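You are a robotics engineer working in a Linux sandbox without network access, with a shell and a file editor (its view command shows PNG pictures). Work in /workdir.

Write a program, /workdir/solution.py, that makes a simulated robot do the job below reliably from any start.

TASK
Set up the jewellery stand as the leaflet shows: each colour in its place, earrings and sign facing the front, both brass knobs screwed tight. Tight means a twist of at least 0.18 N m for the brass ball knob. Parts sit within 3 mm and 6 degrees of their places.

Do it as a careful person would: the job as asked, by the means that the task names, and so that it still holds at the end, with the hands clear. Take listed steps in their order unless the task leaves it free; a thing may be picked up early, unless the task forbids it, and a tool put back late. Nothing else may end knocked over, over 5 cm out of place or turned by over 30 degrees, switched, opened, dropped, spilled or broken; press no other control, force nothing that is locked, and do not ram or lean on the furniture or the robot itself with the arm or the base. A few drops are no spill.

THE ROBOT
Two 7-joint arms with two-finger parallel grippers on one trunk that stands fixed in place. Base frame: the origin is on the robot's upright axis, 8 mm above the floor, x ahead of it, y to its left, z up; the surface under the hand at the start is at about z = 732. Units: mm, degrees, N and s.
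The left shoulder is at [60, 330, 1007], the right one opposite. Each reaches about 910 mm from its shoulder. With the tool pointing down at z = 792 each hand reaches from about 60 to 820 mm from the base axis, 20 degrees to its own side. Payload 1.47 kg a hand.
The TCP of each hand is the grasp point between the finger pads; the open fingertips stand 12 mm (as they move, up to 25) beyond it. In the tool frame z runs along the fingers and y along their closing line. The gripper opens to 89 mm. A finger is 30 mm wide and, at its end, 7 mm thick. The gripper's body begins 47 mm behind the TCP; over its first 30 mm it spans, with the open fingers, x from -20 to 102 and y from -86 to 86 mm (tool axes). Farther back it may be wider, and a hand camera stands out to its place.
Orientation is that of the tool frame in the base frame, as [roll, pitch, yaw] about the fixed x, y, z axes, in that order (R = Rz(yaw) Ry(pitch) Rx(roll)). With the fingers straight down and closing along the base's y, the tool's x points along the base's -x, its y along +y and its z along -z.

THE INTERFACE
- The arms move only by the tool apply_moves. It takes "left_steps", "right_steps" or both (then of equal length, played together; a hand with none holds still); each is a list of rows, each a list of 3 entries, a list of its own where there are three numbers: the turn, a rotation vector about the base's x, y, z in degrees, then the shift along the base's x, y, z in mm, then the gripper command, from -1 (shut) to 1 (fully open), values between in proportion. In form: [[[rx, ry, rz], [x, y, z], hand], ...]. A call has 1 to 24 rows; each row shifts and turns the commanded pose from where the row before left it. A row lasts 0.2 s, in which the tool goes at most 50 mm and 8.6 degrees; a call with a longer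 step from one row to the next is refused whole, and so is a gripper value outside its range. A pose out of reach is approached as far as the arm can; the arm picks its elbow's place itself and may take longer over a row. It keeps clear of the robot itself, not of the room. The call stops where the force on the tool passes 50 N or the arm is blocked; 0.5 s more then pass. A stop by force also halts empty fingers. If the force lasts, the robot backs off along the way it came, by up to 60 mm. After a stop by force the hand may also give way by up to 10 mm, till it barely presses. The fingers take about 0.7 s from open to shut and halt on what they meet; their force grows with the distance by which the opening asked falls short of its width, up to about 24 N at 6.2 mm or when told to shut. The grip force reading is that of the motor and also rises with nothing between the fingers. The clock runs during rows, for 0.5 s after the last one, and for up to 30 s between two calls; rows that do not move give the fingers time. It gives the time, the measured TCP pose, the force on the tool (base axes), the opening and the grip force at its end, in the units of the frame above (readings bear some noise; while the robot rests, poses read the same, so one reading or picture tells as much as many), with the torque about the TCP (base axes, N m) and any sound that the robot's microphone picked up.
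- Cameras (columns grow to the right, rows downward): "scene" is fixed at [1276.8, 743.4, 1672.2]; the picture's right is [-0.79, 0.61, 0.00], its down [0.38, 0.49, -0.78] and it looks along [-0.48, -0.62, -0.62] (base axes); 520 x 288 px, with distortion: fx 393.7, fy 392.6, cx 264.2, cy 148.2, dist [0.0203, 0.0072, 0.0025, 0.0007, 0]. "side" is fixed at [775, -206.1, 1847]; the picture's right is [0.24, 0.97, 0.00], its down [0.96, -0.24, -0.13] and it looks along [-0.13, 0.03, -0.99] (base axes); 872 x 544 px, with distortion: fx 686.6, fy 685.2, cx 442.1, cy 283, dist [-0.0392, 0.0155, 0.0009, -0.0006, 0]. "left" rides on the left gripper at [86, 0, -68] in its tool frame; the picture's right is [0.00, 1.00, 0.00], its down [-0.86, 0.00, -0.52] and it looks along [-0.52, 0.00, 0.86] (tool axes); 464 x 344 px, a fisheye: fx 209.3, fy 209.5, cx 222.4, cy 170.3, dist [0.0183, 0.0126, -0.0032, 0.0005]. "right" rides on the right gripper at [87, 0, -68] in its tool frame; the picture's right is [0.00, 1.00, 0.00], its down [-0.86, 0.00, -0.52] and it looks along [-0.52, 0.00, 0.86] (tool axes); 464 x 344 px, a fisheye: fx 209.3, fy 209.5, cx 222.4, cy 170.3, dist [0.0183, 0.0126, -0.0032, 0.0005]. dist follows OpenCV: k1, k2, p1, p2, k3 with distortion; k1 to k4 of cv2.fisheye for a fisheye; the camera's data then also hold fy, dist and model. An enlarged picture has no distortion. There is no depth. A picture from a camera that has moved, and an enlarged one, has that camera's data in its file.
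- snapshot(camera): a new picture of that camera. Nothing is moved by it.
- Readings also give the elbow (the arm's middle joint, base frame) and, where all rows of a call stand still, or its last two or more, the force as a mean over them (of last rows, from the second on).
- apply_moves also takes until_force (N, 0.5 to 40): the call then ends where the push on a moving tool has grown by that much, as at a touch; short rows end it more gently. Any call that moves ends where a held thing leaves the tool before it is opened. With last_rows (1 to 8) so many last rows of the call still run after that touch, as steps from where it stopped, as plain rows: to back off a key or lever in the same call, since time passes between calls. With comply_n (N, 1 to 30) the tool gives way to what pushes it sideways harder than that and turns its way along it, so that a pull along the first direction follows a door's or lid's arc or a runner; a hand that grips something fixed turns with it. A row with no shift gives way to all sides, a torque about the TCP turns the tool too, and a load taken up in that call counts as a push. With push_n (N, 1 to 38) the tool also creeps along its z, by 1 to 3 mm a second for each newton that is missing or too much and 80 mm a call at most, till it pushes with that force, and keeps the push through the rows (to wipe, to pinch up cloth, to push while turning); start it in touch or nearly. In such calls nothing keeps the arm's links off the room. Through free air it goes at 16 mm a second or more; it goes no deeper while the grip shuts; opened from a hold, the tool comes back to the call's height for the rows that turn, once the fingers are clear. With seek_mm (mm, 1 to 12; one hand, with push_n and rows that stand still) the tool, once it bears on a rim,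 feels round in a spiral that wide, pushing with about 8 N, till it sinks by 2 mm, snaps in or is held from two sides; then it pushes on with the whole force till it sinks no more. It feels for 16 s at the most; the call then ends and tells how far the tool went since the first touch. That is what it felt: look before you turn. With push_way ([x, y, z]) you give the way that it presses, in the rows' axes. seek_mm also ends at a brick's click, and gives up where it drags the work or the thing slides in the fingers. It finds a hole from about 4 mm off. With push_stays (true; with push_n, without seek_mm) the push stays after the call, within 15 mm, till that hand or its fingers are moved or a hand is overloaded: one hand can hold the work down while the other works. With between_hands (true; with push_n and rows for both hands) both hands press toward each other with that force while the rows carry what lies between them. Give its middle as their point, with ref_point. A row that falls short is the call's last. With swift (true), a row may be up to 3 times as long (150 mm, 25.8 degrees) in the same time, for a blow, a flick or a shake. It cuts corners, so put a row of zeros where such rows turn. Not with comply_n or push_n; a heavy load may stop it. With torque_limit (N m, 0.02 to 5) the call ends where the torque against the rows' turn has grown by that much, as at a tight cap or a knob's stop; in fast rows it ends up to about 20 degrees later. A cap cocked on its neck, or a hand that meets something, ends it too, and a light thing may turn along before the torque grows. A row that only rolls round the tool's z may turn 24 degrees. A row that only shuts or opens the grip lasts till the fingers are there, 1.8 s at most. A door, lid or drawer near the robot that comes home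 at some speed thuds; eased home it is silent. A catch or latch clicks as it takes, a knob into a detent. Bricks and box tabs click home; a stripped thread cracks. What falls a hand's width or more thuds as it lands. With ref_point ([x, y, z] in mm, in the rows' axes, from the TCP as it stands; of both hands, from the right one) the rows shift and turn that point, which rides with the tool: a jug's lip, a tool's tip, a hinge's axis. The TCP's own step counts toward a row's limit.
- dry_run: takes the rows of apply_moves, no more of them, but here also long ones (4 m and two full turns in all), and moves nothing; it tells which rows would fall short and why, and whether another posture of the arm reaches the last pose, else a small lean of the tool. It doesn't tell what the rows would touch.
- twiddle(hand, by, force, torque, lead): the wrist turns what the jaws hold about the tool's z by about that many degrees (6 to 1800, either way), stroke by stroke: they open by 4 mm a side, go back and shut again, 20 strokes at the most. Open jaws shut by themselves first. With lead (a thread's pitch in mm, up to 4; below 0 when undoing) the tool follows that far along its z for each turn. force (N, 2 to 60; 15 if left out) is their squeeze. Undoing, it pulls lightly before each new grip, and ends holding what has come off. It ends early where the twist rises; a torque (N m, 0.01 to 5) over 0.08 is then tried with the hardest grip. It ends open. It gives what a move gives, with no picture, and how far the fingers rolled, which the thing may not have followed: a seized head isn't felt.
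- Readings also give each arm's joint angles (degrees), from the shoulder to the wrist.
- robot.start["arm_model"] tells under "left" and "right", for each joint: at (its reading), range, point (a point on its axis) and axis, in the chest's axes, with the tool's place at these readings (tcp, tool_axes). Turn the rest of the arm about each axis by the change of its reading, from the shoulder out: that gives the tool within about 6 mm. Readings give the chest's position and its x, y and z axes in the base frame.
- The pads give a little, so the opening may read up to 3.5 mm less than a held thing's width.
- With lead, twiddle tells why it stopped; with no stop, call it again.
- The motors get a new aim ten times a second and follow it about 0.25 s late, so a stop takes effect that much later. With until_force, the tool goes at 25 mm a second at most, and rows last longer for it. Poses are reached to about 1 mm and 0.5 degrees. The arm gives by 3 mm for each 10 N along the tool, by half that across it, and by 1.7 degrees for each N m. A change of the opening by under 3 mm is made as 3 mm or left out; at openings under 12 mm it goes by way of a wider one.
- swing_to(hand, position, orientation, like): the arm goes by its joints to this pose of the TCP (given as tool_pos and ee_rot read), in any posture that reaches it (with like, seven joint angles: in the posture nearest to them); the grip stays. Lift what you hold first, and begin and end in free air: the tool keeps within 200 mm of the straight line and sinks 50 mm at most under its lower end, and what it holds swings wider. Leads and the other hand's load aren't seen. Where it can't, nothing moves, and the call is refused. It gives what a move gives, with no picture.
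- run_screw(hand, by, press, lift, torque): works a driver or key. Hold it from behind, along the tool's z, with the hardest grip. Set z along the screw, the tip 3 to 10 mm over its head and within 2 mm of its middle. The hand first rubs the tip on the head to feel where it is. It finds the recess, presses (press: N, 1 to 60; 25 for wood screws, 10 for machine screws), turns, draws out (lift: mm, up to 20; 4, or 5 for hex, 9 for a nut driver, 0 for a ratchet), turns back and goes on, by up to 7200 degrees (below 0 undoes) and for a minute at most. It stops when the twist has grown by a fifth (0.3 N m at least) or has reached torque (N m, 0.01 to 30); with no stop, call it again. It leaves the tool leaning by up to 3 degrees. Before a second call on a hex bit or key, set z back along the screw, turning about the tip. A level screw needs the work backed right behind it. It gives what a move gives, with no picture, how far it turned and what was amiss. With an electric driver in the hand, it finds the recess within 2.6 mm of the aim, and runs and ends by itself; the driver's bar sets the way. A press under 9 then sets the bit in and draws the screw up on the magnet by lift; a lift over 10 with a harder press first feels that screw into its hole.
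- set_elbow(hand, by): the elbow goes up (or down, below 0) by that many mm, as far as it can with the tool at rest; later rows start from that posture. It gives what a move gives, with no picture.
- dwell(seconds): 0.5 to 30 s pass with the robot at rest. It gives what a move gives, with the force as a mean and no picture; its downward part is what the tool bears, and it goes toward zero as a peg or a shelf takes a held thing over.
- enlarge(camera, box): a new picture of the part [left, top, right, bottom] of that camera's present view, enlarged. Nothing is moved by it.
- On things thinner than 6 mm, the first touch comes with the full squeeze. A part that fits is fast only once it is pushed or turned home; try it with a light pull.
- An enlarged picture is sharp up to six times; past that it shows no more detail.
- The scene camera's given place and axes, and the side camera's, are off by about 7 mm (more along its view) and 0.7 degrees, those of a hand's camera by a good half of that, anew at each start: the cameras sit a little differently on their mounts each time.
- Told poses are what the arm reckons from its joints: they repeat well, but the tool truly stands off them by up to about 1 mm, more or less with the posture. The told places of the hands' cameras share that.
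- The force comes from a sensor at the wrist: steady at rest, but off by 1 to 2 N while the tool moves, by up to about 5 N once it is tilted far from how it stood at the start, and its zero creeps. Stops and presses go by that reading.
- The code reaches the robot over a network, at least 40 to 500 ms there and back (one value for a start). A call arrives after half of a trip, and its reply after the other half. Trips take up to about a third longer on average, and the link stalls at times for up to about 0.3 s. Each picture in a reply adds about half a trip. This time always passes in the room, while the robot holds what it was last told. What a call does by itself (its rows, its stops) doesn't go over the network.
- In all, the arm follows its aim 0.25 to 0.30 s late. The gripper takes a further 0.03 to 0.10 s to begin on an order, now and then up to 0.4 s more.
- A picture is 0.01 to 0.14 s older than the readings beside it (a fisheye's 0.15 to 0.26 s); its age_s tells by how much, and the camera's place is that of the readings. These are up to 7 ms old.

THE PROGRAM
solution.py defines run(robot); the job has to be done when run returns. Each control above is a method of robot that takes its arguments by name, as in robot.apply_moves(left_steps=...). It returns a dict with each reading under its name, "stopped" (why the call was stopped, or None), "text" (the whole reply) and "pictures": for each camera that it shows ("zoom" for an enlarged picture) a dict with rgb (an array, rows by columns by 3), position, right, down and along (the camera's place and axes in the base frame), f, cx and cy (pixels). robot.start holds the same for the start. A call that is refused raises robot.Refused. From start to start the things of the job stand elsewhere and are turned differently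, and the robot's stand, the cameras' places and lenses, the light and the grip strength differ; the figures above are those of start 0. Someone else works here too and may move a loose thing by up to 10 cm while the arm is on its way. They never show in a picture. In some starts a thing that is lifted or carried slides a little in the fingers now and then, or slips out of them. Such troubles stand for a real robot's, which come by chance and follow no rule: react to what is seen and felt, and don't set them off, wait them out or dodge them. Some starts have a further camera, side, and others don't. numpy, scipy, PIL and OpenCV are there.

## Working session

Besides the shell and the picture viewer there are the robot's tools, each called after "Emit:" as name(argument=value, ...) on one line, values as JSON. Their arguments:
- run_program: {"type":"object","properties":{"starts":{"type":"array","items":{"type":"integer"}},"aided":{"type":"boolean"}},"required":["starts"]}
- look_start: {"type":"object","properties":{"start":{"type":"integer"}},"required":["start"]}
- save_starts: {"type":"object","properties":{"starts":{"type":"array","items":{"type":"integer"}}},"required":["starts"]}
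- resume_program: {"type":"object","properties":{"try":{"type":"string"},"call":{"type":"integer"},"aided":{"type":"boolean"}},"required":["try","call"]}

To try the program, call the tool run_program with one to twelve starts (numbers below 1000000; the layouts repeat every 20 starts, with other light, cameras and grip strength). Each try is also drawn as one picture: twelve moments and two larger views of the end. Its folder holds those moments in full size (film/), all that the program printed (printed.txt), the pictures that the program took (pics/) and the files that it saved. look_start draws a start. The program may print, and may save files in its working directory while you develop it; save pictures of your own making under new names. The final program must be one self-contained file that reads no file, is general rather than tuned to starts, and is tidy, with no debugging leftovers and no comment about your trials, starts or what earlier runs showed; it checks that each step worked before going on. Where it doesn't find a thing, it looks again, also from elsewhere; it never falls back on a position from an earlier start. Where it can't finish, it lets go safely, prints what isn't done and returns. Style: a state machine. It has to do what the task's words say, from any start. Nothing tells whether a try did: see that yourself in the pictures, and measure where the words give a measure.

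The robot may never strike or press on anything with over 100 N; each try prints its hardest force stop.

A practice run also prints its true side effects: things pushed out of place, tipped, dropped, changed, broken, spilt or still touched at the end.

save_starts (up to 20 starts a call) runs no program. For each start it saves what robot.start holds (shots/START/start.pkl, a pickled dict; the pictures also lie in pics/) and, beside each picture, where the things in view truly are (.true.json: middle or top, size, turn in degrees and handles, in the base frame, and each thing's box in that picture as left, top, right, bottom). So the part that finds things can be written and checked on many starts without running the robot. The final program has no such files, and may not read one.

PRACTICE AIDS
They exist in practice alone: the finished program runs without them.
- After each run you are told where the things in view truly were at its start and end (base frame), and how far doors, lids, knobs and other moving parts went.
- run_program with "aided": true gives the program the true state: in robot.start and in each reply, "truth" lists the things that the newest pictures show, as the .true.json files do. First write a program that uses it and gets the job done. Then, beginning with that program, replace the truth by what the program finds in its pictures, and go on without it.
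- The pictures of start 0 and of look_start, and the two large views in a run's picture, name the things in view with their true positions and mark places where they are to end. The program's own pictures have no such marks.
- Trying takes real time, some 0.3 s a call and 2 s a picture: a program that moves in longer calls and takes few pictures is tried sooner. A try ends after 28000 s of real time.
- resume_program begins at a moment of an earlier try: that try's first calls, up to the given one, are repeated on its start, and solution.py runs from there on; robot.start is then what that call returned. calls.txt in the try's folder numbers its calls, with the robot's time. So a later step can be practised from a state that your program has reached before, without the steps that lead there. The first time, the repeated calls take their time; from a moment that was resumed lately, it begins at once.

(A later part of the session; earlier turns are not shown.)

```bash
cd /workdir && cat src/60_job.py | head -420
```

```text
# ---------------------------------------------------------------------------
# The job, as a state machine
# ---------------------------------------------------------------------------

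SIGHTING = 25.0
MOST_ATTEMPTS, MOST_MISSES, MOST_NUDGES = 16, 4, 10
KNOB_OPENING = KNOB_WIDTH + 12
TIGHT, FIRM = 0.21, 0.26  # N m: the least twist that counts, and the twist to aim at


@dataclass(eq=False)
class Step:
    """Filling one place on the stand or, if there are solids to keep off, moving a part out of their way."""

    kind: str
    index: int = 0
    part: Thing = None
    keep_off: list = field(default_factory=list)
    tight: bool = False
    done: bool = False
    attempts: int = 0
    nudges: int = 0
    balance: float = 0.3  # Where the top of a card or the sign is thought to be when it stands on its edge.

    def takes(self, part):
        return part.kind == self.kind and (self.kind not in LEAFLET_COLOURS
                                           or part.colour == LEAFLET_COLOURS[self.kind][self.index])

    def __str__(self):
        return f"clearing away the {self.part}" if self.keep_off else f"{self.kind} {self.index + 1}"


def sits_at(part, place):
    """Whether a part is straight and fully down in a place, which then holds it within the tolerance."""
    off, period = inverse(place) @ part.pose, SYMMETRY[part.kind]
    twist = abs((heading(off[:3, 0]) + period / 2) % period - period / 2) if period else 0
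    miss = apply(off, part.shape.middle) - part.shape.middle
    return norm(miss[:2]) < 5 and abs(miss[2]) < 2.8 and max(tilt_of(off), twist) < 4.5


def lean_in(part, slot):
    """The angle by which a card or the sign leans forward in its slot."""
    top = apply(inverse(slot) @ part.pose, 2 * part.shape.middle * Z)
    return float(np.clip(np.degrees(top[0] / (top[2] - 5)), -SLOT_PLAY, SLOT_PLAY))


class Job:
    """Each state is a method that returns the next state, or raises a Setback."""

    def __init__(self, robot):
        link, self.scene = Link(robot), Scene()
        self.hands = left, right = [Hand(link, self.scene, side) for side in ("left", "right")]
        left.other, right.other = right, left
        self.lookout = Lookout(self.scene, self.hands)
        self.steps = [Step(kind, index) for kind, places in PLACES.items() for index in range(len(places))]
        self.step, self.hand, self.move, self.target = self.steps[0], right, None, None
        self.snags, self.failed = collections.Counter(), collections.defaultdict(list)
        self.stroke, self.turned, self.misses = [], 0.0, 0
        self.surveyed = self.inspected = self.nudged = False

    def run(self, state=State.SURVEY):
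        while state:
            try:
                state = getattr(self, "on_" + state.name.lower())()
            except Setback as setback:
                print(f"{self.step}: {setback}")
                self.step.attempts += 1
                state = State.RECOVER if self.step.attempts < MOST_ATTEMPTS else State.FINISH

    @property
    def part(self):
        return self.step.part

    def place(self, step):
        return self.scene.places(step.kind)[step.index]

    def planner(self):
        return Planner(self.scene, self.hands, self.part, self.failed[self.part])

    def entry(self, reach):
        """How far above a station the part begins to engage with it."""
        return FITS[self.part.kind][1] if reach.station.seat else 0

    def tool_for_pick(self):
        return self.part.pose @ self.move.pick.variant @ self.move.grasp.pose

    def tool_over(self, pose, height):
        return shift(z=height) @ pose @ self.move.put.variant @ inverse(self.hand.grip)

    def height_left(self):
        """How far the held part is above its target."""
        return (self.hand.tool - self.tool_over(self.target, 0))[2, 3]

    def blame_grasp(self, complaint):
        self.failed[self.part].append((self.hand, self.move.grasp))
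        return Setback(complaint)

    def clear_away(self, parts, solids):
        self.steps[:0] = [Step(part.kind, part=part, keep_off=solids) for part in parts]
        return State.CHOOSE

    def judge(self, otherwise):
        """The state that follows from where the part has just been seen."""
        step, part, place = self.step, self.part, self.place(self.step)
        if step.keep_off:
            step.done = all(gap_between((part.shape, part.pose), solid, 45) >= 45 if solid[0] is SHAPES["plinth"]
                            else gap_between((part.shape, part.pose), solid, 12) >= 12 for solid in step.keep_off)
        elif step.kind == "knob":
            miss = apply(inverse(place), part.pose[:3, 3])
            threaded = norm(miss[:2]) < 5 and abs(miss[2]) < 7
            if threaded and not step.tight:
                return State.MOUNT
            step.done = step.tight = threaded
        elif step.kind in SLOTTED:
            lean = lean_in(part, place)
            step.done = sits_at(part, place @ turn(lean * Y, 5 * Z))
            if step.done and self.inspected and abs(lean) > np.interp(step.nudges, [0, MOST_NUDGES], [2.2, SLOT_PLAY]):
                step.done = False
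                return State.NUDGE
        elif step.kind in ("post", "bridge") and any(other.tight for other in self.steps):
            step.done = self.scene.is_built_in(part)
        else:
            step.done = sits_at(part, place)
        return State.CHOOSE if step.done else otherwise

    def on_survey(self):
        scene, kinds = self.scene, list(PLACES)
        for hand in self.hands:
            hand.unfold()
        self.lookout.survey()
        self.surveyed = True
        self.steps = [Step(s.kind, s.index, tight=s.tight, attempts=s.attempts) for s in self.steps if not s.keep_off]
        self.steps.sort(key=lambda s: (kinds.index(s.kind), -norm(self.place(s)[:3, 3] - scene.tray_of(s.kind).middle)))
        return self.clear_away(scene.overshadowed(), [(scene.plinth.shape, scene.plinth.pose)])

    def on_choose(self):
        """Take the next step. Among steps of one kind, parts that have given trouble come last."""
        waiting = [step for step in self.steps if not step.done]
        if not self.surveyed or not waiting:
            return State.INSPECT if self.surveyed else State.SURVEY
        placed = [step.part for step in self.steps if step.done and not step.keep_off]
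        pairs = [(step, part) for step in waiting for part in self.scene.parts
                 if step.kind == waiting[0].kind and step.takes(part) and part not in placed]

        def rank(pair):
            step, part = pair
            there = part.pose is not None and norm((part.pose - self.place(step))[:3, 3]) < 8
            return (not there, self.snags[part], waiting.index(step), part is not step.part,
                    999 if part.pose is None else tilt_of(part.pose))

        self.step, self.step.part = (waiting[0], waiting[0].part) if waiting[0].keep_off else min(pairs, key=rank)
        return State.LOCATE

    def on_locate(self):
        part = self.part
        self.scene.settle()
        if not (part.pose is not None and self.lookout.locate(part) or self.lookout.search(part)):
            raise Setback(f"the {part} is nowhere to be seen")
        return self.judge(State.PLAN)

    def on_plan(self):
        step, part, planner = self.step, self.part, self.planner()
        step.attempts += 1
        if step.attempts >= MOST_ATTEMPTS:
            raise Setback("too many attempts")
        if step.keep_off:
            self.move = planner.carry_aside(step.keep_off)
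            step.done = not self.move
            return State.APPROACH if self.move else State.CHOOSE
        way = way_into(part.kind, self.place(step))
        if not self.scene.in_the_way(part, way):
            self.move = planner.first_carry(self.place(step))
            if not self.move and (self.snags[part] or len(PLACES[part.kind]) == 1):
                self.move = planner.drag(self.place(step))
            if not self.move:
                self.snags[part] += 1
                raise Setback(f"no grip takes the {part} to its place for now")
            if self.move.manner is State.GRASP:
                return State.APPROACH
            way = way_along(part.pose, self.move.put.station.pose)
        blockers = self.scene.in_the_way(part, way)
        return self.clear_away(blockers, [(part.shape, pose) for pose in way]) if blockers else State.APPROACH

    def on_approach(self):
        self.hand = hand = self.move.hand
        part = self.part
        hand.hover(self.tool_for_pick(), self.move.pick.opening)
        score, pose = self.scene.refind(part, hand.zoom(part.middle, part.shape.radius + 15))
        if score < FAINT:
            raise self.blame_grasp(f"the {part} is no longer where it was")
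        part.pose, self.inspected = pose, False
        return self.move.manner

    def on_pull(self):
        self.hand.descend(self.tool_for_pick())
        return self.draw_near(functools.partial(self.hand.move, until_force=8))

    def on_drag(self):
        self.hand.lower_to(shift(z=2) @ self.tool_for_pick())
        self.hand.press(2, 5)
        return self.draw_near(functools.partial(self.hand.slide, force=5))

    def draw_near(self, along):
        hand, end = self.hand, self.move.put.station.pose
        tool = end @ self.move.grasp.pose
        along(straight(hand.aim, shift(z=(hand.aim - tool)[2, 3]) @ tool, 3))
        hand.rise(HOVER)
        self.part.pose = end
        return State.LOCATE

    def on_grasp(self):
        hand = self.hand
        if hand.lower_to(self.tool_for_pick()) > 2:
            raise self.blame_grasp("the fingers have met something on their way down")
        self.part.pose = self.part.pose @ self.move.pick.variant
        if not hand.pinch(self.part, self.move.grasp.width):
            raise self.blame_grasp(f"the fingers have not shut on the {self.part}")
        hand.rise(max(22, self.entry(self.move.pick) + 8))
        self.misses = 0
        return State.CARRY

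    def on_carry(self):
        if not self.hand.try_travel(self.tool_over(self.move.put.station.pose, self.entry(self.move.put) + SIGHTING)):
            raise self.blame_grasp(f"there is no clear way for the {self.part}")
        return State.ALIGN

    def on_align(self):
        """Measure the held part and its target in the same pictures."""
        scene, hand, part, move, station = self.scene, self.hand, self.part, self.move, self.move.put.station
        mouth = apply(station.pose, self.entry(move.put) * Z)
        pictures = [hand.zoom((part.middle + mouth) / 2, part.shape.radius + SIGHTING), hand.snapshot()]
        if hand.regrip(pictures[0]) and self.misses < MOST_MISSES:
            self.misses += 1
            move.put = self.planner().put_down(hand, station) or move.put
            return State.CARRY
        board, change = scene.board_under(station.pose), None
        if board:
            change = scene.anchor(board, pictures, part)
        if change is not None:
            station.pose = change @ station.pose
        elif board is scene.plinth:
            self.surveyed = False
            raise Setback("the plinth is no longer where it was")
        on_stand = station.seat and board is scene.plinth
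        self.target = scene.true_place(part.kind, station.pose, pictures) if on_stand else station.pose
        return State.SEAT if station.seat else State.SET_DOWN

    def on_seat(self):
        """Press the part home, rubbing it over the rim if it does not sink at once."""
        hand, kind, entry = self.hand, self.part.kind, self.entry(self.move.put)
        above, home = self.tool_over(self.target, entry + 2.5), FITS[kind][2]
        hand.go(straight(hand.aim, above, 7) + [above])
        weight = hand.weight
        hand.press(entry + 2.5, 6)
        if self.height_left() > home:
            hand.slide([shift(*point) @ hand.aim for point in (*circle(1.5, 0, 10), 0 * Z)], 3)
            hand.press(self.height_left(), 6)
        self.misses += 1
        if self.height_left() <= home or (kind in SLOTTED and self.misses >= MOST_MISSES):
            return State.RELEASE
        hand.rise(9)
        if kind == "knob" and hand.weight > weight + 0.6:  # The post comes along, so the thread has taken.
            hand.press(9, 6)
            return State.RELEASE
        hand.rise(entry + 5)
        if self.misses >= MOST_MISSES:
            raise self.blame_grasp(f"the {self.part} does not go into its place")
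        return State.CARRY

    def on_set_down(self):
        self.hand.lower_to(self.tool_over(self.target, -0.5))
        return State.RELEASE

    def on_release(self):
        self.hand.open(self.move.put.opening)
        self.hand.rise(HOVER)
        variant = self.move.put.variant
        self.part.pose = self.target @ variant if tilt_of(variant) < 1 else self.target
        return State.VERIFY if self.move.put.station.goal else State.LOCATE

    def on_verify(self):
        scene, part = self.scene, self.part
        score, pose = scene.find_in(part, [self.hand.zoom(part.middle, part.shape.radius + 15)], part.pose)
        if score < LIKELY:
            return State.LOCATE
        part.pose = pose
        return self.judge(State.LOCATE)

    def on_nudge(self):
        """Straighten a plate: tip it back, which brings its foot to the slot's front, and ease its top forward."""
        step, side = self.step, np.sign(lean_in(self.part, self.place(self.step)))
        step.nudges, self.nudged = step.nudges + 1, True
        if side > 0:
            self.poke(1, -4.8)
        step.balance = self.poke(-1, np.clip(step.balance - side * (step.nudges > 1), -2.5, 2.5))
        self.part.pose = self.place(step)
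        return State.VERIFY

    def poke(self, side, aim):
        """Push a plate's top from the front (1) or from behind (-1) to an aim. Returns where it has been pushed to."""
        self.hand, touch = hand, _ = self.planner().poke(self.place(self.step), side)

        def tool_at(x):
            return self.place(self.step) @ shift(x) @ touch.pose

        hand.hover(tool_at(side * RUN_UP), touch.width)
        self.scene.anchor(self.scene.plinth, [hand.zoom(self.part.middle, 70), hand.snapshot()])
        hand.descend(tool_at(side * RUN_UP))
        hand.move(straight(hand.aim, tool_at(aim), 1) + [tool_at(aim)], until_force=3)
        reached = (hand.tool - tool_at(0))[:3, 3] @ self.place(self.step)[:3, 0]
        hand.go(straight(hand.aim, tool_at(aim + 5 * side), 1.5))
        hand.rise(HOVER)
        return reached

    def on_mount(self):
        """Bring open fingers round a knob that sits on its thread."""
        self.scene.settle()
        self.target = self.place(self.step)
        self.target[:2, 3] = (self.target[:2, 3] + self.part.pose[:2, 3]) / 2
        self.hand, self.stroke = self.planner().stroke(shift(z=1.5) @ self.target)
        self.turned = 0.0
        self.hand.hover(self.stroke[0], KNOB_OPENING)
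        self.hand.descend(self.stroke[0])
        return State.SCREW

    def on_screw(self):
        """Turn the knob by one stroke, and come back with open fingers."""
        hand = self.hand
        if self.turned > 1.7 * THREAD_TURNS * 360:
            raise Setback("the knob turns without getting tight")
        if not hand.shut(KNOB_WIDTH):
            raise Setback("the fingers have not shut on the knob")
        resists = hand.move(self.stroke, torque_limit=0.15)
        self.unwind()
        return State.TIGHTEN if resists else State.SCREW

    def unwind(self):
        hand, stroke = self.hand, self.stroke
        here = np.argmin([norm(turn_between(tool, hand.tool)) for tool in stroke])
        self.turned += 10 + here * norm(turn_between(*stroke[:2]))
        hand.open(KNOB_OPENING)
        hand.go(straight(hand.aim, stroke[here]) + stroke[here::-1])

    def on_tighten(self):
        """Turn the knob on in small steps, until the wrist feels a firm twist."""
        hand, axis_point = self.hand, self.target[:3, 3]
        slack, most = hand.twist(axis_point), 0.0
        hand.shut(KNOB_WIDTH)
        for yaw in np.arange(2.5, min(33, 7.5 * len(self.stroke) - 7), 2.5):
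            hand.go([turn(-yaw * Z, axis_point) @ self.stroke[0]] * 2)
            most = max(most, hand.twist(axis_point) - slack)
            if most >= FIRM:
                break
        self.unwind()
        if most < TIGHT:
            return State.SCREW
        print(f"{self.step}: tightened with {most:.2f} N m")
        self.step.tight, self.part.pose = True, self.target
        hand.rise(HOVER)
        return State.VERIFY

    def on_inspect(self):
        """Look the stand over. Go back to the plates, which any jolt may tip, and to whatever is not plainly in place."""
        scene = self.scene
        if self.inspected and not self.nudged:
            return State.FINISH
        self.inspected, self.nudged = True, False
        pictures = self.lookout.views(scene.plinth.middle + 40 * Z, 170)
        scene.anchor(scene.plinth, pictures)
        for step in (step for step in self.steps if not step.keep_off):
            part = step.part
            score = scene.find_in(part, pictures, self.place(step))[0]
            step.done = score > FAINT and sits_at(part, self.place(step)) and step.kind not in SLOTTED
        return State.CHOOSE

    def on_recover(self):
        """Take a held part back to where it came from, or else set it down where it is; then get clear."""
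        hand, move = self.hand, self.move
        if hand.held and move.pick:
            move.put, move.pick, self.misses = move.pick, None, 0
            return State.CARRY
        for hand in self.hands:
            hand.withdraw()
        return State.CHOOSE

    def on_finish(self):
        for hand in self.hands:
            try:
                hand.withdraw()
                hand.park()
            except Setback as setback:
                print(f"Getting clear: {setback}")
        waiting = [str(step) for step in self.steps if not step.done and not step.keep_off]
        print("Not done: " + ", ".join(waiting) if waiting else "The stand is set up.")


def run(robot):
    Job(robot).run()
```

```bash
cd /workdir && cat src/50_plan.py src/55_look.py
```

```text
# ---------------------------------------------------------------------------
# Planning: which hand takes a part how, and where it is set down on the way
# ---------------------------------------------------------------------------

State = enum.Enum("State", "SURVEY CHOOSE LOCATE PLAN APPROACH PULL DRAG GRASP CARRY ALIGN SEAT SET_DOWN RELEASE "
                           "VERIFY NUDGE MOUNT SCREW TIGHTEN INSPECT RECOVER FINISH")

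LEAST_ROOM = 0.9
HOVER = 45.0
RUN_UP = 9.0  # How far beside its slot a finger comes down to push a leaning plate.

# How parts are pinched: the part's tilt as in RESTS, the height of the pinched spot along its z, the
# closing axis, the width, how far the fingers reach down past that spot, and a cost.
PINCHES = {
    "post": [(0, 74, Y, 14, 14, 0), (90, 58, Y, 14, 5.5, 1)],
    "bridge": [(0, 7, X, 42, 5.6, 0)],
    "knob": [(0, 8.5, Y, KNOB_WIDTH, 6, 0), (0, 22, Y, 16, 4.5, 3), (100, 6.3, Y, KNOB_WIDTH, 8, 1)],
    "cone": [(0, 16, Y, 25, 5.5, 0), (0, 32, Y, 14, 6, 5), (106, 14.5, Y, 25, 9, 1)],
    "ring": [(0, 5.5, Y, 23, 4.2, 0), (50, 4, Y, 23, 5, 1), (90, 4, Y, 23, 6, 1)],
    "card": [(0, 58, X, 2.4, 8, 0), (0, 61, X, 2.4, 5, 0.5), (-90, 48, Y, 50, 0.9, 12), (90, 46, Y, 50, 3, 12)],
    "pad": [(0, 12, Y, 39.6, 5.5, 0), (90, 8, Y, 39.6, 4, 1), (180, 6, Y, 39.6, 6, 1)],
    "sign": [(0, 42, Y, 58, 12, 0), (0, 44, X, 3, 10, 12), (-90, 40, Y, 58, 1.2, 12), (90, 40, Y, 58, 1.2, 12)],
}
# How far from the middle of the pads the pinched spot may be.
ASIDES = {"bridge": (8, 16), "card": (8, 16), "pad": (9, 17, 24), "sign": (9, 18)}

# The tilts from which a part falls onto its base when it is let go.
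RIGHTING = {"cone": (18, 28, 36), "knob": (15, 30), "ring": (15, 30, 45), "pad": (20, 40, 55)}


@dataclass(eq=False)
class Grasp:
    pose: np.ndarray
    width: float
    cost: float = 0.0
    plain: bool = False
    axial: bool = False


@dataclass(eq=False)
class Station:
    """A place for a part: the pose in which it comes to rest, and those in which it may be taken or let go."""

    pose: np.ndarray
    variants: list
    seat: bool = False
    goal: bool = False


@dataclass
class Reach:
    """A way to reach a station: which of its variants, as seen from its pose, and how far the fingers open."""

    cost: float
    station: Station
    variant: np.ndarray
    opening: float


@dataclass
class Move:
    """A hand's move with a part, which it grasps and carries, pulls from behind, or drags by its top."""

    hand: Hand
    grasp: Grasp
    pick: Reach
    put: Reach
    manner: State = State.GRASP

    @property
    def cost(self):
        return self.grasp.cost + self.pick.cost + self.put.cost


@functools.lru_cache(maxsize=None)
def grasps(kind):
    """The poses of the tool in a part's frame: at several leans, with the part at the pads' middle or sides."""
    result, leans = [], both_ways(range(7, 50, 6 if kind in ("card", "pad", "sign") else 10))
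    for tilt, height, across, width, below, cost in PINCHES[kind]:
        sides, tip = (0, 180) if tilt or SYMMETRY[kind] >= 180 else (0,), finger_tip(width)
        pad = np.array(list(itertools.product(np.arange(-14.5, 15), [width / 2 - 0.6], tip - np.arange(0.5, 38))))
        for side, lean, aside in itertools.product(sides, leans, both_ways(ASIDES.get(kind, (5, 9.5)))):
            sine, cosine = np.sin(np.radians(lean)), np.cos(np.radians(lean))
            depth = (below - 12.7 * abs(sine) - aside * sine - 3 * (1 - cosine)) / cosine
            tool = pointing_down([0, 0, 0], heading(across) - 90 + side, lean) @ shift(-aside, 0, depth - tip)
            tool = shift(z=height) @ turn(-tilt * Y) @ tool
            if SYMMETRY[kind]:
                area = (SHAPES[kind].distance(apply(tool, pad)) < 0).sum()
                firm, frailty = area > (24 if below > 3 else 2), 50 / max(area, 1) + 1.2 * abs(aside) / SHAPES[kind].radius
            else:
                firm, frailty = depth > (2.5 if tilt else 0.8), 0.06 * abs(aside) + 1.5 * max(0, 1 - depth * cosine / below)
            if firm:
                result.append(Grasp(tool, width, cost + frailty, not cost, not (lean or aside)))
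    return result


@functools.lru_cache(maxsize=None)
def touches(kind, side):
    """The poses of the tool in a plate's frame in which a fingertip touches its top, at the front (1) or back (-1)."""
    (face, _, top), result = SHAPES[kind].corners[0].max(0), []
    for opening, azimuth, lean in itertools.product((20, 40), range(0, 360, 30), both_ways(range(7, 50, 7))):
        tool, corners = pointing_down([0, 0, 0], azimuth, lean), hand_shape(opening).corners[0]
        finger = np.linspace(corners[:, None], corners[None], 60).reshape(-1, 3)
        heights = apply(tool, finger)[:, 2]
        tip = finger[heights < heights.min() + 5]
        inner, outer = sorted((apply(tool, tip * [1, sign, 1]) * [side, 1, 1] for sign in (1, -1)), key=lambda p: p[0, 0])
        for points in [inner] + [outer] * int(outer[:, 0].min() - inner[:, 0].max() > RUN_UP + 5):
            front = points[points[:, 0] < points[:, 0].min() + 0.1].mean(0)
            result += [Grasp(shift(side * (face - front[0]), y - front[1], top - heights.min() - 5) @ tool, opening,
                             (points is inner) + 2 * bool(azimuth % 90) + abs(y) / 20) for y in both_ways((10, 18))]
    return tuple(result)


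class Planner:
    """Finds the next move of a part. It shuns the pairs of hand and grasp that have failed before."""

    def __init__(self, scene, hands, part, failed=()):
        self.scene, self.hands, self.part, self.kind, self.failed = scene, hands, part, part.kind, failed
        self.source = self.station(part.pose, step=6, seat=scene.seat_of(part.kind, part.pose) is not None)
        self.loose_card = self.kind == "card" and self.source.seat
        if self.loose_card:  # Closing fingers can take the lean out of it.
            lean = np.degrees(np.arcsin(part.pose[2, 0]))
            self.source.variants = [(turn(share * lean * Y, 5 * Z), (1 - share) * abs(lean) / 3) for share in (1, 0.5, 0)]
        self.fallen_plate = part.kind in SLOTTED and tilt_of(part.pose) > 45
        self.candidates = functools.lru_cache(maxsize=None)(self.within_reach)
        self.reach = functools.lru_cache(maxsize=None)(self.best_reach)

    def station(self, pose, cost=0.0, step=15, **flags):
        yaws = range(0, 360, SYMMETRY[self.kind] or step)
        if self.kind == "bridge":  # It is too long to be swung round in front of the leaflet.
            yaws = [180 * (pose[:3, 0] @ self.part.pose[:3, 0] < 0)]
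        return Station(pose, [(turn(yaw * Z), cost) for yaw in yaws], **flags)

    def righting(self, pose):
        """A station at which the part may also be let go tilted, to fall onto its base."""
        station, base = self.station(pose), self.part.shape.corners[0]
        for yaw, tilt, spin in itertools.product(range(0, 360, SYMMETRY[self.kind] or 30), RIGHTING[self.kind],
                                                 range(0, 360, SYMMETRY[self.kind] or 360)):
            tilted = turn(yaw * Z) @ turn(tilt * Y, base[:, 2].min() / 2 * Z) @ turn(spin * Z)
            lift = base[:, 2].min() - apply(tilted, base if self.kind == "cone" else self.part.shape.cloud)[:, 2].min()
            station.variants += [(shift(z=lift + fall) @ tilted, (tilt / 25) ** 2 + fall / 3) for fall in (1, 4, 8)]
        return station

    def free_seats(self):
        """Stations at the empty seats in the part's tray and on the stand."""
        scene, kind, stations = self.scene, self.kind, []
        sockets = np.array([seat[:2, 3] for seat in scene.tray_seats("post")])
        for seat in scene.seats(kind):
            in_tray = scene.board_under(seat) is not scene.plinth
            usable = in_tray or (scene.borne(kind, seat) and kind not in ("bridge", "knob"))
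            if usable and not scene.in_the_way(self.part, way_into(kind, seat)):
                wide = kind == "cone" and norm(sockets - seat[:2, 3]).min() < 1
                cost = in_tray * (4 if kind == "card" else 1)
                stations.append(self.righting(seat) if wide else self.station(seat, cost, seat=True))
        return stations

    def clear_spots(self):
        """Poses on the table, the trays and the plinth with level, bare ground all round."""
        scene, radius = self.scene, self.part.shape.radius + 3
        marks = np.vstack([apply(board.pose, np.vstack([board.shape.points, board.shape.skin])) for board in scene.boards])
        for x, y in itertools.product((-200, -160, -120, -72, -28, 18, 60), range(-560, 561, 40)):
            point = apply(scene.row, [x, y, 0])
            point[2] = scene.ground(point[None])[0]
            if norm((marks - point)[:, :2]).min() > radius and all(
                    thing.shape.distance(apply(inverse(thing.pose), point + np.outer([10, 50, 90], Z))).min() > radius + 18
                    for thing in scene.known(self.part, *scene.boards)):
                yield shift(*point) @ turn(heading(scene.row[:3, 0]) * Z)

    def nearest_first(self, stations, *ends):
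        return sorted(stations, key=lambda s: sum(norm((s.pose - end.pose)[:3, 3]) ** 1.2 for end in (self.source, *ends)))

    def standing_spots(self):
        lying = tilt_of(self.source.pose) > 15 and self.kind in RIGHTING
        return [self.righting(pose) if lying else self.station(pose) for pose in self.clear_spots()]

    def lying_spots(self):
        """Stations at which the part lies on its side, pointing in various directions."""
        shape, spots = self.part.shape, self.nearest_first(map(self.station, self.clear_spots()))
        face_up = self.fallen_plate and self.source.pose[2, 0] > 0
        lying = centred(shape, turn(RESTS[self.kind][0 if face_up else 1][0] * Y), np.zeros(3))
        lying = shift(z=-apply(lying, shape.cloud)[:, 2].min()) @ lying
        return [self.station(spot.pose @ turn(yaw * Z) @ lying) for spot in spots[:40:5] for yaw in range(0, 360, 45)]

    def within_reach(self, station, hand, usable=None):
        """For each grasp: the variants of a station that the arm can reach, with their costs, the cheapest first."""
        usable = usable or [grasp for grasp in grasps(self.kind)
                            if not (station.goal and self.kind == "knob" and grasp.width < KNOB_WIDTH)]
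        variants, extras = map(np.array, zip(*station.variants))
        tools = station.pose @ variants[None] @ np.array([grasp.pose for grasp in usable])[:, None]
        leans = np.degrees(np.arccos(np.clip(-tools[..., 2, 2], -1, 1)))
        stretches = norm(tools[..., :3, 3] - 247 * tools[..., :3, 2] - hand.arm.shoulder)
        which = np.argwhere((leans < 62) & (stretches < LONGEST_STRETCH + 80) & (np.abs(tools[..., 2, 1]) < 0.55))
        result = {}
        if len(which):
            tools, leans = tools[tuple(which.T)], leans[tuple(which.T)]
            postures, strains = hand.arm.postures(tools, self.fallen_plate)
            gaps = self.scene.room_for_balls(*hand.arm.balls(postures), self.part)
            costs = strains + (leans / 30) ** 2 + extras[which[:, 1]] + np.maximum(25 - gaps, 0) / 6
            if self.kind in (*SLOTTED, "pad"):  # A low camera sees these poorly.
                costs += 4 * np.maximum(-tools[:, 2, 0], 0)
            costs[gaps < 6] = np.inf
            for index in np.argsort(costs)[:np.isfinite(costs).sum()]:
                result.setdefault(usable[which[index, 0]], []).append((costs[index], variants[which[index, 1]]))
        return result

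    def best_reach(self, station, hand, grasp, usable=None):
        """The cheapest way to reach a station with a grasp that leaves room for the hand, or None."""
        best, scene = None, self.scene if self.loose_card and station is self.source else self.scene.without(self.part)
        for cost, variant in self.candidates(station, hand, usable).get(grasp, []):
            if best and best.cost <= cost:
                break
            tool = station.pose @ variant @ grasp.pose
            for margin in (6, 10, 16):
                opening = max(13, round(grasp.width + margin))
                if self.scene.room(hand_shape(opening), tool, self.part, most=2) < LEAST_ROOM:
                    break
                gap = min(scene.room(hand_shape(opening), shift(z=z) @ tool, most=7) for z in (4, 25, HOVER))
                if gap < LEAST_ROOM or hand.arm.postures(shift(z=HOVER) @ tool, self.fallen_plate)[1][0] == np.inf:
                    continue
                total = cost + (16 - margin) / 10 + 4 * (1 - gap / 7) ** 2
                if not best or total < best.cost:
                    best = Reach(total, station, variant, opening)
        return best

    def carry(self, source, target):
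        """The cheapest single carry from one station to another, or None."""
        best, least = None, np.inf
        for hand in self.hands:
            picks = self.candidates(source, hand, None)
            puts = self.candidates(target, hand, None) if picks else {}
            bounds = [(g.cost + picks[g][0][0] + puts[g][0][0], g) for g in picks if g in puts]
            for bound, grasp in sorted(bounds, key=lambda entry: entry[0]):
                if least <= bound:
                    break
                pick = self.reach(source, hand, grasp)
                put = pick and self.reach(target, hand, grasp)
                if put:
                    move = Move(hand, grasp, pick, put)
                    cost = move.cost + sum(2 for other, tried in self.failed
                                           if other is hand and norm(turn_between(tried.pose, grasp.pose)) < 8)
                    if cost < least:
                        best, least = move, cost
        return best

    def first_carry(self, place):
        """The first carry of the shortest way to the part's place, or None."""
        source, goal = self.source, self.station(place, seat=True, goal=True)
        if not any(self.reach(source, hand, grasp) for hand in self.hands for grasp in self.candidates(source, hand, None)):
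            return None
        direct = self.carry(source, goal)
        if direct and direct.cost < 10:
            return direct
        ways, onward = [(direct.cost - 6, direct)] if direct else [], []
        waypoints = [station for station in self.free_seats() if not np.allclose(station.pose, place)]
        waypoints += self.standing_spots() if self.kind in STANDING else []
        waypoints = [station for station in self.nearest_first(waypoints, goal)
                     if norm((station.pose - source.pose)[:3, 3]) > 10 or tilt_of(source.pose) > 15]
        for station in waypoints:
            last = self.carry(self.station(station.pose), goal)
            first = last and self.carry(source, station)
            onward += [station] if last else []
            ways += [(first.cost + last.cost, first)] if first else []
            if len(ways) >= 5 or (len(onward) >= 12 and tilt_of(source.pose) > 45):
                break
        if not ways:
            for station in self.lying_spots() if tilt_of(source.pose) > 45 else waypoints:
                first = self.carry(source, station)
                seconds = (self.carry(station, later) for later in onward[:12 if self.fallen_plate else 6] if first)
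                ways += [(first.cost + second.cost, first) for second in itertools.islice(filter(None, seconds), 2)]
                if len(ways) >= 8:
                    break
        return min(ways, key=lambda way: way[0])[1] if ways else None

    def carry_aside(self, solids):
        """A carry that takes the part well away from some (shape, pose) pairs and from the plinth, or None."""
        plinth, moves = self.scene.plinth, []
        for station in self.nearest_first(self.free_seats()) + self.nearest_first(self.standing_spots()):
            solid = self.part.shape, station.pose
            if gap_between(solid, (plinth.shape, plinth.pose), 65) >= 65 \
                    and all(gap_between(solid, other, 32) >= 32 for other in solids):
                moves += filter(None, [self.carry(self.source, station)])
            if len(moves) >= 6:
                break
        return min(moves, key=lambda move: move.cost - 3 * move.put.station.seat, default=None)

    def put_down(self, hand, station):
        """A way to a station, or else to any free one, with the part as it now sits in the hand; or None."""
        grasp = Grasp(inverse(hand.grip), hand.width)
        others = self.free_seats() + (self.standing_spots() if self.kind in STANDING else [])
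        return next(filter(None, (self.best_reach(one, hand, grasp, (grasp,))
                                  for one in [station, *self.nearest_first(others)])), None)

    def laid_level(self, pose):
        """The pose let down onto the ground, or None if the part might tip or catch on an edge there."""
        shape, steps = self.part.shape, np.linspace(-1, 1, 41)
        half = np.abs(pose[2, :3]) < 0.7
        grid = np.array(list(itertools.product(*[steps if level else [0] for level in half])))
        heights = self.scene.ground(apply(pose, shape.middle + grid * (shape.half_size + 4)))
        bearing = grid[heights == heights.max()][:, half]
        drop = apply(pose, shape.cloud)[:, 2].min() - heights.max()
        if drop < -2 or max(*bearing.min(0), *-bearing.max(0)) > -0.25:
            return None
        return shift(z=-drop) @ pose

    def pulling_poses(self, fingers, outward):
        """Poses of the tool with the fingertips behind the part, and then such with the fingertips on top of it."""
        part, solid = self.part, (self.part.shape, self.part.pose)
        heights = apply(part.pose, part.shape.cloud)[:, 2]
        spots = [(0, min(8, np.ptp(heights) - 2))] * int(np.ptp(heights) > 7) + [(0, 0), (12, 0)]
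        for (nearer, depth), lean in itertools.product(spots, range(0, 60, 4)):
            tool = pointing_down(part.middle, heading(outward), lean)
            tip = min(apply(tool, fingers.corners[0] * [1, 0, 1]), key=lambda corner: corner[2])
            tool = shift(*[*part.middle[:2], heights.max() - depth] - nearer * outward - tip) @ tool
            while depth and gap_between((fingers, tool), solid, 2) < 2:
                tool = shift(*outward) @ tool
            yield tool, State.PULL if depth else State.DRAG

    def drag(self, place):
        """A move that draws the part toward the robot until it can be taken, or None."""
        scene, part, middle, drags = self.scene, self.part, self.part.middle, []
        if self.kind in ("knob", "cone") or abs(scene.gap_below(part.shape, part.pose)) > 2:
            return None
        hand = min(self.hands, key=lambda one: norm(middle - one.arm.shoulder))
        axes = [X] if self.kind == "bridge" else np.eye(3)
        outward = unit([1, 1, 0] * max((sign * part.pose[:3, :3] @ axis for axis in axes for sign in (1, -1)),
                                       key=lambda way: way[:2] @ (middle - hand.arm.shoulder)[:2]))
        opening = round(min(60, 0.8 * part.shape.radius))
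        for tool, manner in self.pulling_poses(hand_shape(opening), outward):
            if (hand.arm.postures([tool, shift(z=HOVER) @ tool])[1] < np.inf).all() \
                    and scene.room(hand_shape(opening), tool, part) > 0:
                break
        else:
            return None
        touch = Grasp(inverse(part.pose) @ tool, opening)
        for pull, yaw in itertools.product(range(18, 190, 12), both_ways((10, 20))):
            end = self.laid_level(shift(*-pull * outward) @ turn(yaw * Z, middle) @ part.pose)
            if end is None or np.radians(abs(yaw)) * part.shape.radius > 0.6 * pull:
                continue
            blockers = scene.in_the_way(part, way_along(part.pose, end))
            cleared = scene.without(part, *blockers)
            level = shift(z=(part.pose - end)[2, 3]) @ end @ touch.pose
            postures, strains = hand.arm.postures(level)
            if strains[0] == np.inf or cleared.room_for_balls(*hand.arm.balls(postures))[0] < 10 \
                    or any(cleared.room(hand_shape(opening), pose) < 0 for pose in straight(tool, level, 15)):
                continue
            short = Planner(cleared, self.hands, Thing(part.kind, part.colour, shift(*6 * outward) @ end))
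            if short.carry(short.source, short.station(place) if self.kind == "bridge" else short.source):
                cost = (pull + abs(yaw)) / 40 + len(blockers)
                drags.append(Move(hand, touch, Reach(0, self.source, np.eye(4), opening),
                                  Reach(cost, self.station(end), np.eye(4), opening), manner))
            if len(drags) >= 10:
                break
        return min(drags, key=lambda move: move.cost, default=None)

    def poke(self, place, side):
        """The hand and the touch with which a plate at its place is best pushed from the front (1) or back (-1)."""
        station, best, least = self.station(place), None, np.inf
        options = [(touch.cost + ways[0][0], hand, touch) for hand in self.hands
                   for touch, ways in self.within_reach(station, hand, touches(self.kind, side)).items()]
        for cost, hand, touch in sorted(options, key=lambda option: option[0]):
            if least <= cost:
                break
            tools = [place @ shift(side * x, 0, z) @ touch.pose for x in (RUN_UP, -3.5 - 1.5 * side) for z in (0, 20, HOVER)]
            gap = min(self.scene.room(hand_shape(touch.width), tool, self.part, most=6) for tool in tools)
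            if gap > LEAST_ROOM and cost + 6 - gap < least and (hand.arm.postures(tools)[1] < np.inf).all():
                best, least = (hand, touch), cost + 6 - gap
        if not best:
            raise Setback(f"no hand has room to straighten the {self.part}")
        return best

    def stroke(self, place):
        """The hand and the run of its poses with which a knob at a place is screwed on fastest."""
        yaws, options = np.arange(0, -720, -7.5), []
        for hand, grasp in itertools.product(self.hands, [grasp for grasp in grasps(self.kind) if grasp.plain]):
            tools = [place @ turn(yaw * Z) @ grasp.pose for yaw in yaws[:48]]
            postures, strains = hand.arm.postures(tools)
            free = (strains < np.inf) & (self.scene.room_for_balls(*hand.arm.balls(postures), self.part) > 12)
            for index in np.flatnonzero(free):
                free[index] = self.scene.room(hand_shape(grasp.width + 14), tools[index], self.part, most=1) > 0
            run = []
            for index, yaw in enumerate(yaws):
                smooth = abs(postures[index % 48, 6] - postures[index % 48 - 1, 6]) < 30
                run = (run * int(smooth) + [yaw]) * int(free[index % 48])
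                options.append((len(run) * (1 + 2 * grasp.axial) - 4 * grasp.cost, hand, grasp, run))
        _, hand, grasp, run = max(options, key=lambda option: option[0])
        if len(run) < 4:
            raise Setback("no hand has room to turn the knob")
        return hand, [place @ turn(yaw * Z) @ grasp.pose for yaw in (run[::3] if grasp.axial else run)]


def way_into(kind, seat):
    """The poses through which a part comes down into a seat."""
    return [shift(z=z) @ seat for z in np.arange(0, FITS[kind][1] + 26, 12)]


def way_along(start, end):
    """The poses through which a part is dragged."""
    return straight(shift(z=(end - start)[2, 3]) @ start, end, 15)
# ---------------------------------------------------------------------------
# Looking round
# ---------------------------------------------------------------------------


class Lookout:
    """Takes the hand cameras to where they can see, and keeps the scene up to date."""

    def __init__(self, scene, hands):
        self.scene, self.hands = scene, hands

    def nearest_hands(self, point):
        return sorted(self.hands, key=lambda hand: norm(point - hand.arm.shoulder) + 0.2 * norm(point - hand.tool[:3, 3]))

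    def view(self, point, radius, earlier, of, by):
        hands = sorted(self.nearest_hands(point), key=lambda hand: hand is not by)
        for hand, farther in itertools.product(hands, (0, 80)):
            viewpoints = hand.viewpoints(point, max(230, 1.7 * radius) + farther, earlier, of)
            if any(map(hand.try_travel, itertools.islice(viewpoints, 0, 30, 10))):
                hand.open(OPEN)
                return hand.zoom(point, radius)
        raise Setback("no camera gets a view of the place")

    def views(self, point, radius, of=None, by=None):
        """Pictures from two sides of what is round a point: of a certain part, and by a certain hand if it can."""
        first = self.view(point, radius, [], of, by)
        return [first, self.view(point, radius, [first], of, by)]

    def finger_views(self, hand):
        """Pictures of the hand's own fingers, which also tell roughly where its camera sits."""
        views = []
        for opening in (44, OPEN):
            hand.open(opening)
            hand.call("dwell", seconds=0.5)
            views.append(hand.zoom(hand.tool[:3, 3], 0.8 * opening))
        sights = [(view, finger_shape(view.opening), lambda by, tool=view.tool: tool @ shift(*by), None) for view in views]
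        hand.camera.mount = shift(*-adjust(sights, [5, 5, 5], 10)) @ hand.camera.mount
        return views

    def find_furniture(self, pictures):
        """Find the plinth, the trays and the leaflet. Returns whether all of them were found."""
        scene = self.scene
        for thing in scene.fixed.values():
            thing.pose = None
        score, scene.plinth.pose = scene.find_fixed(scene.plinth, pictures, [680, 0], 320, range(0, 360, 4))
        if score < LIKELY:
            return False
        scene.table, yaws = scene.plinth.pose[2, 3], heading(scene.row[:3, 0]) + np.arange(-40, 41, 4)
        for tray, side in zip(scene.boards[1:], (-1, 1)):
            score, tray.pose = scene.find_fixed(tray, pictures, apply(scene.row, 350 * side * Y), 140, yaws)
            tray.pose[2, 3] = scene.table
            if score < 0.7 * LIKELY:
                return False
        score, scene.leaflet.pose = scene.find_leaflet(pictures)
        return score > 0.7 * LIKELY

    def survey(self):
        """Find everything on the table, and calibrate the cameras on the way."""
        scene, overviews, fingers = self.scene, [], []
        for x, y in ((620, 300), (600, 200), (560, 400)):
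            for hand in self.hands:
                hand.go(straight(hand.tool, pointing_down([x, y * hand.sign, 1095], -10 * hand.sign, 20)))
                fingers += self.finger_views(hand)
                overviews.append(hand.snapshot())
                hand.go(straight(hand.tool, hand.tool @ turn(-90 * hand.sign * Z)))
                overviews.append(hand.snapshot())
                hand.go(straight(hand.tool, hand.rest))
            if self.find_furniture(overviews):
                break
        else:
            raise Setback("the plinth, its trays and the leaflet were not all found")
        close = {tray.kind: self.views(tray.middle - 20 * X, 215) for tray in scene.boards[1:]}
        close["plinth"] = [view for hand in self.hands for view in self.views(scene.plinth.middle - 20 * X, 200, by=hand)]
        scene.calibrate([hand.camera for hand in self.hands], sum(close.values(), overviews), fingers)
        scene.leaflet.pose = scene.find_leaflet(overviews)[1]
        for picture in overviews:
            scene.balance_colours(picture)
        for part in scene.parts:
            part.pose = None
        for part in sorted(scene.parts, key=lambda part: (part.colour == "grey", -part.shape.radius)):
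            tray = scene.tray_of(part.kind)
            score, pose = max(scene.find(part, close[tray.kind], tray.middle, 250),
                              scene.find_seated(part, close["plinth"], scene.plinth.middle, 170), key=lambda found: found[0])
            if score > FAINT:
                part.pose = scene.tidied(part, pose)
        for part in scene.parts:
            if part.pose is None:
                self.search(part)

    def locate(self, part):
        """Measure the pose of a part from nearby. Returns whether it is about where it was thought to be."""
        scene = self.scene
        for _ in range(3):
            expected = part.middle
            pictures = self.views(expected, part.shape.radius + 30, of=part)
            score, pose = scene.find(part, pictures, expected, 25)
            if score < 0.9 * LIKELY:
                break
            part.pose = scene.tidied(part, pose)
            if scene.turned_round(part, pictures):
                part.pose = part.pose @ turn(180 * Z)
            if norm((part.middle - expected)[:2]) < 25:
                return True
        return False

    def search(self, part):
        """Look for a part round where it was last seen, and then all over the table. Returns whether it is found."""
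        scene = self.scene
        last = scene.tray_of(part.kind).middle if part.pose is None else part.middle
        last[2] = scene.table + TRAY_TOP
        patches = apply(scene.row, list(itertools.product((-70, 130), range(-480, 481, 240), [TRAY_TOP])))
        for middle in [last, *sorted(patches, key=lambda patch: norm(patch - last))]:
            part.pose = None
            score, part.pose = scene.find(part, self.views(middle, 170), middle, 150)
            if score > FAINT and self.locate(part):
                return True
        part.pose = None
        return False
```

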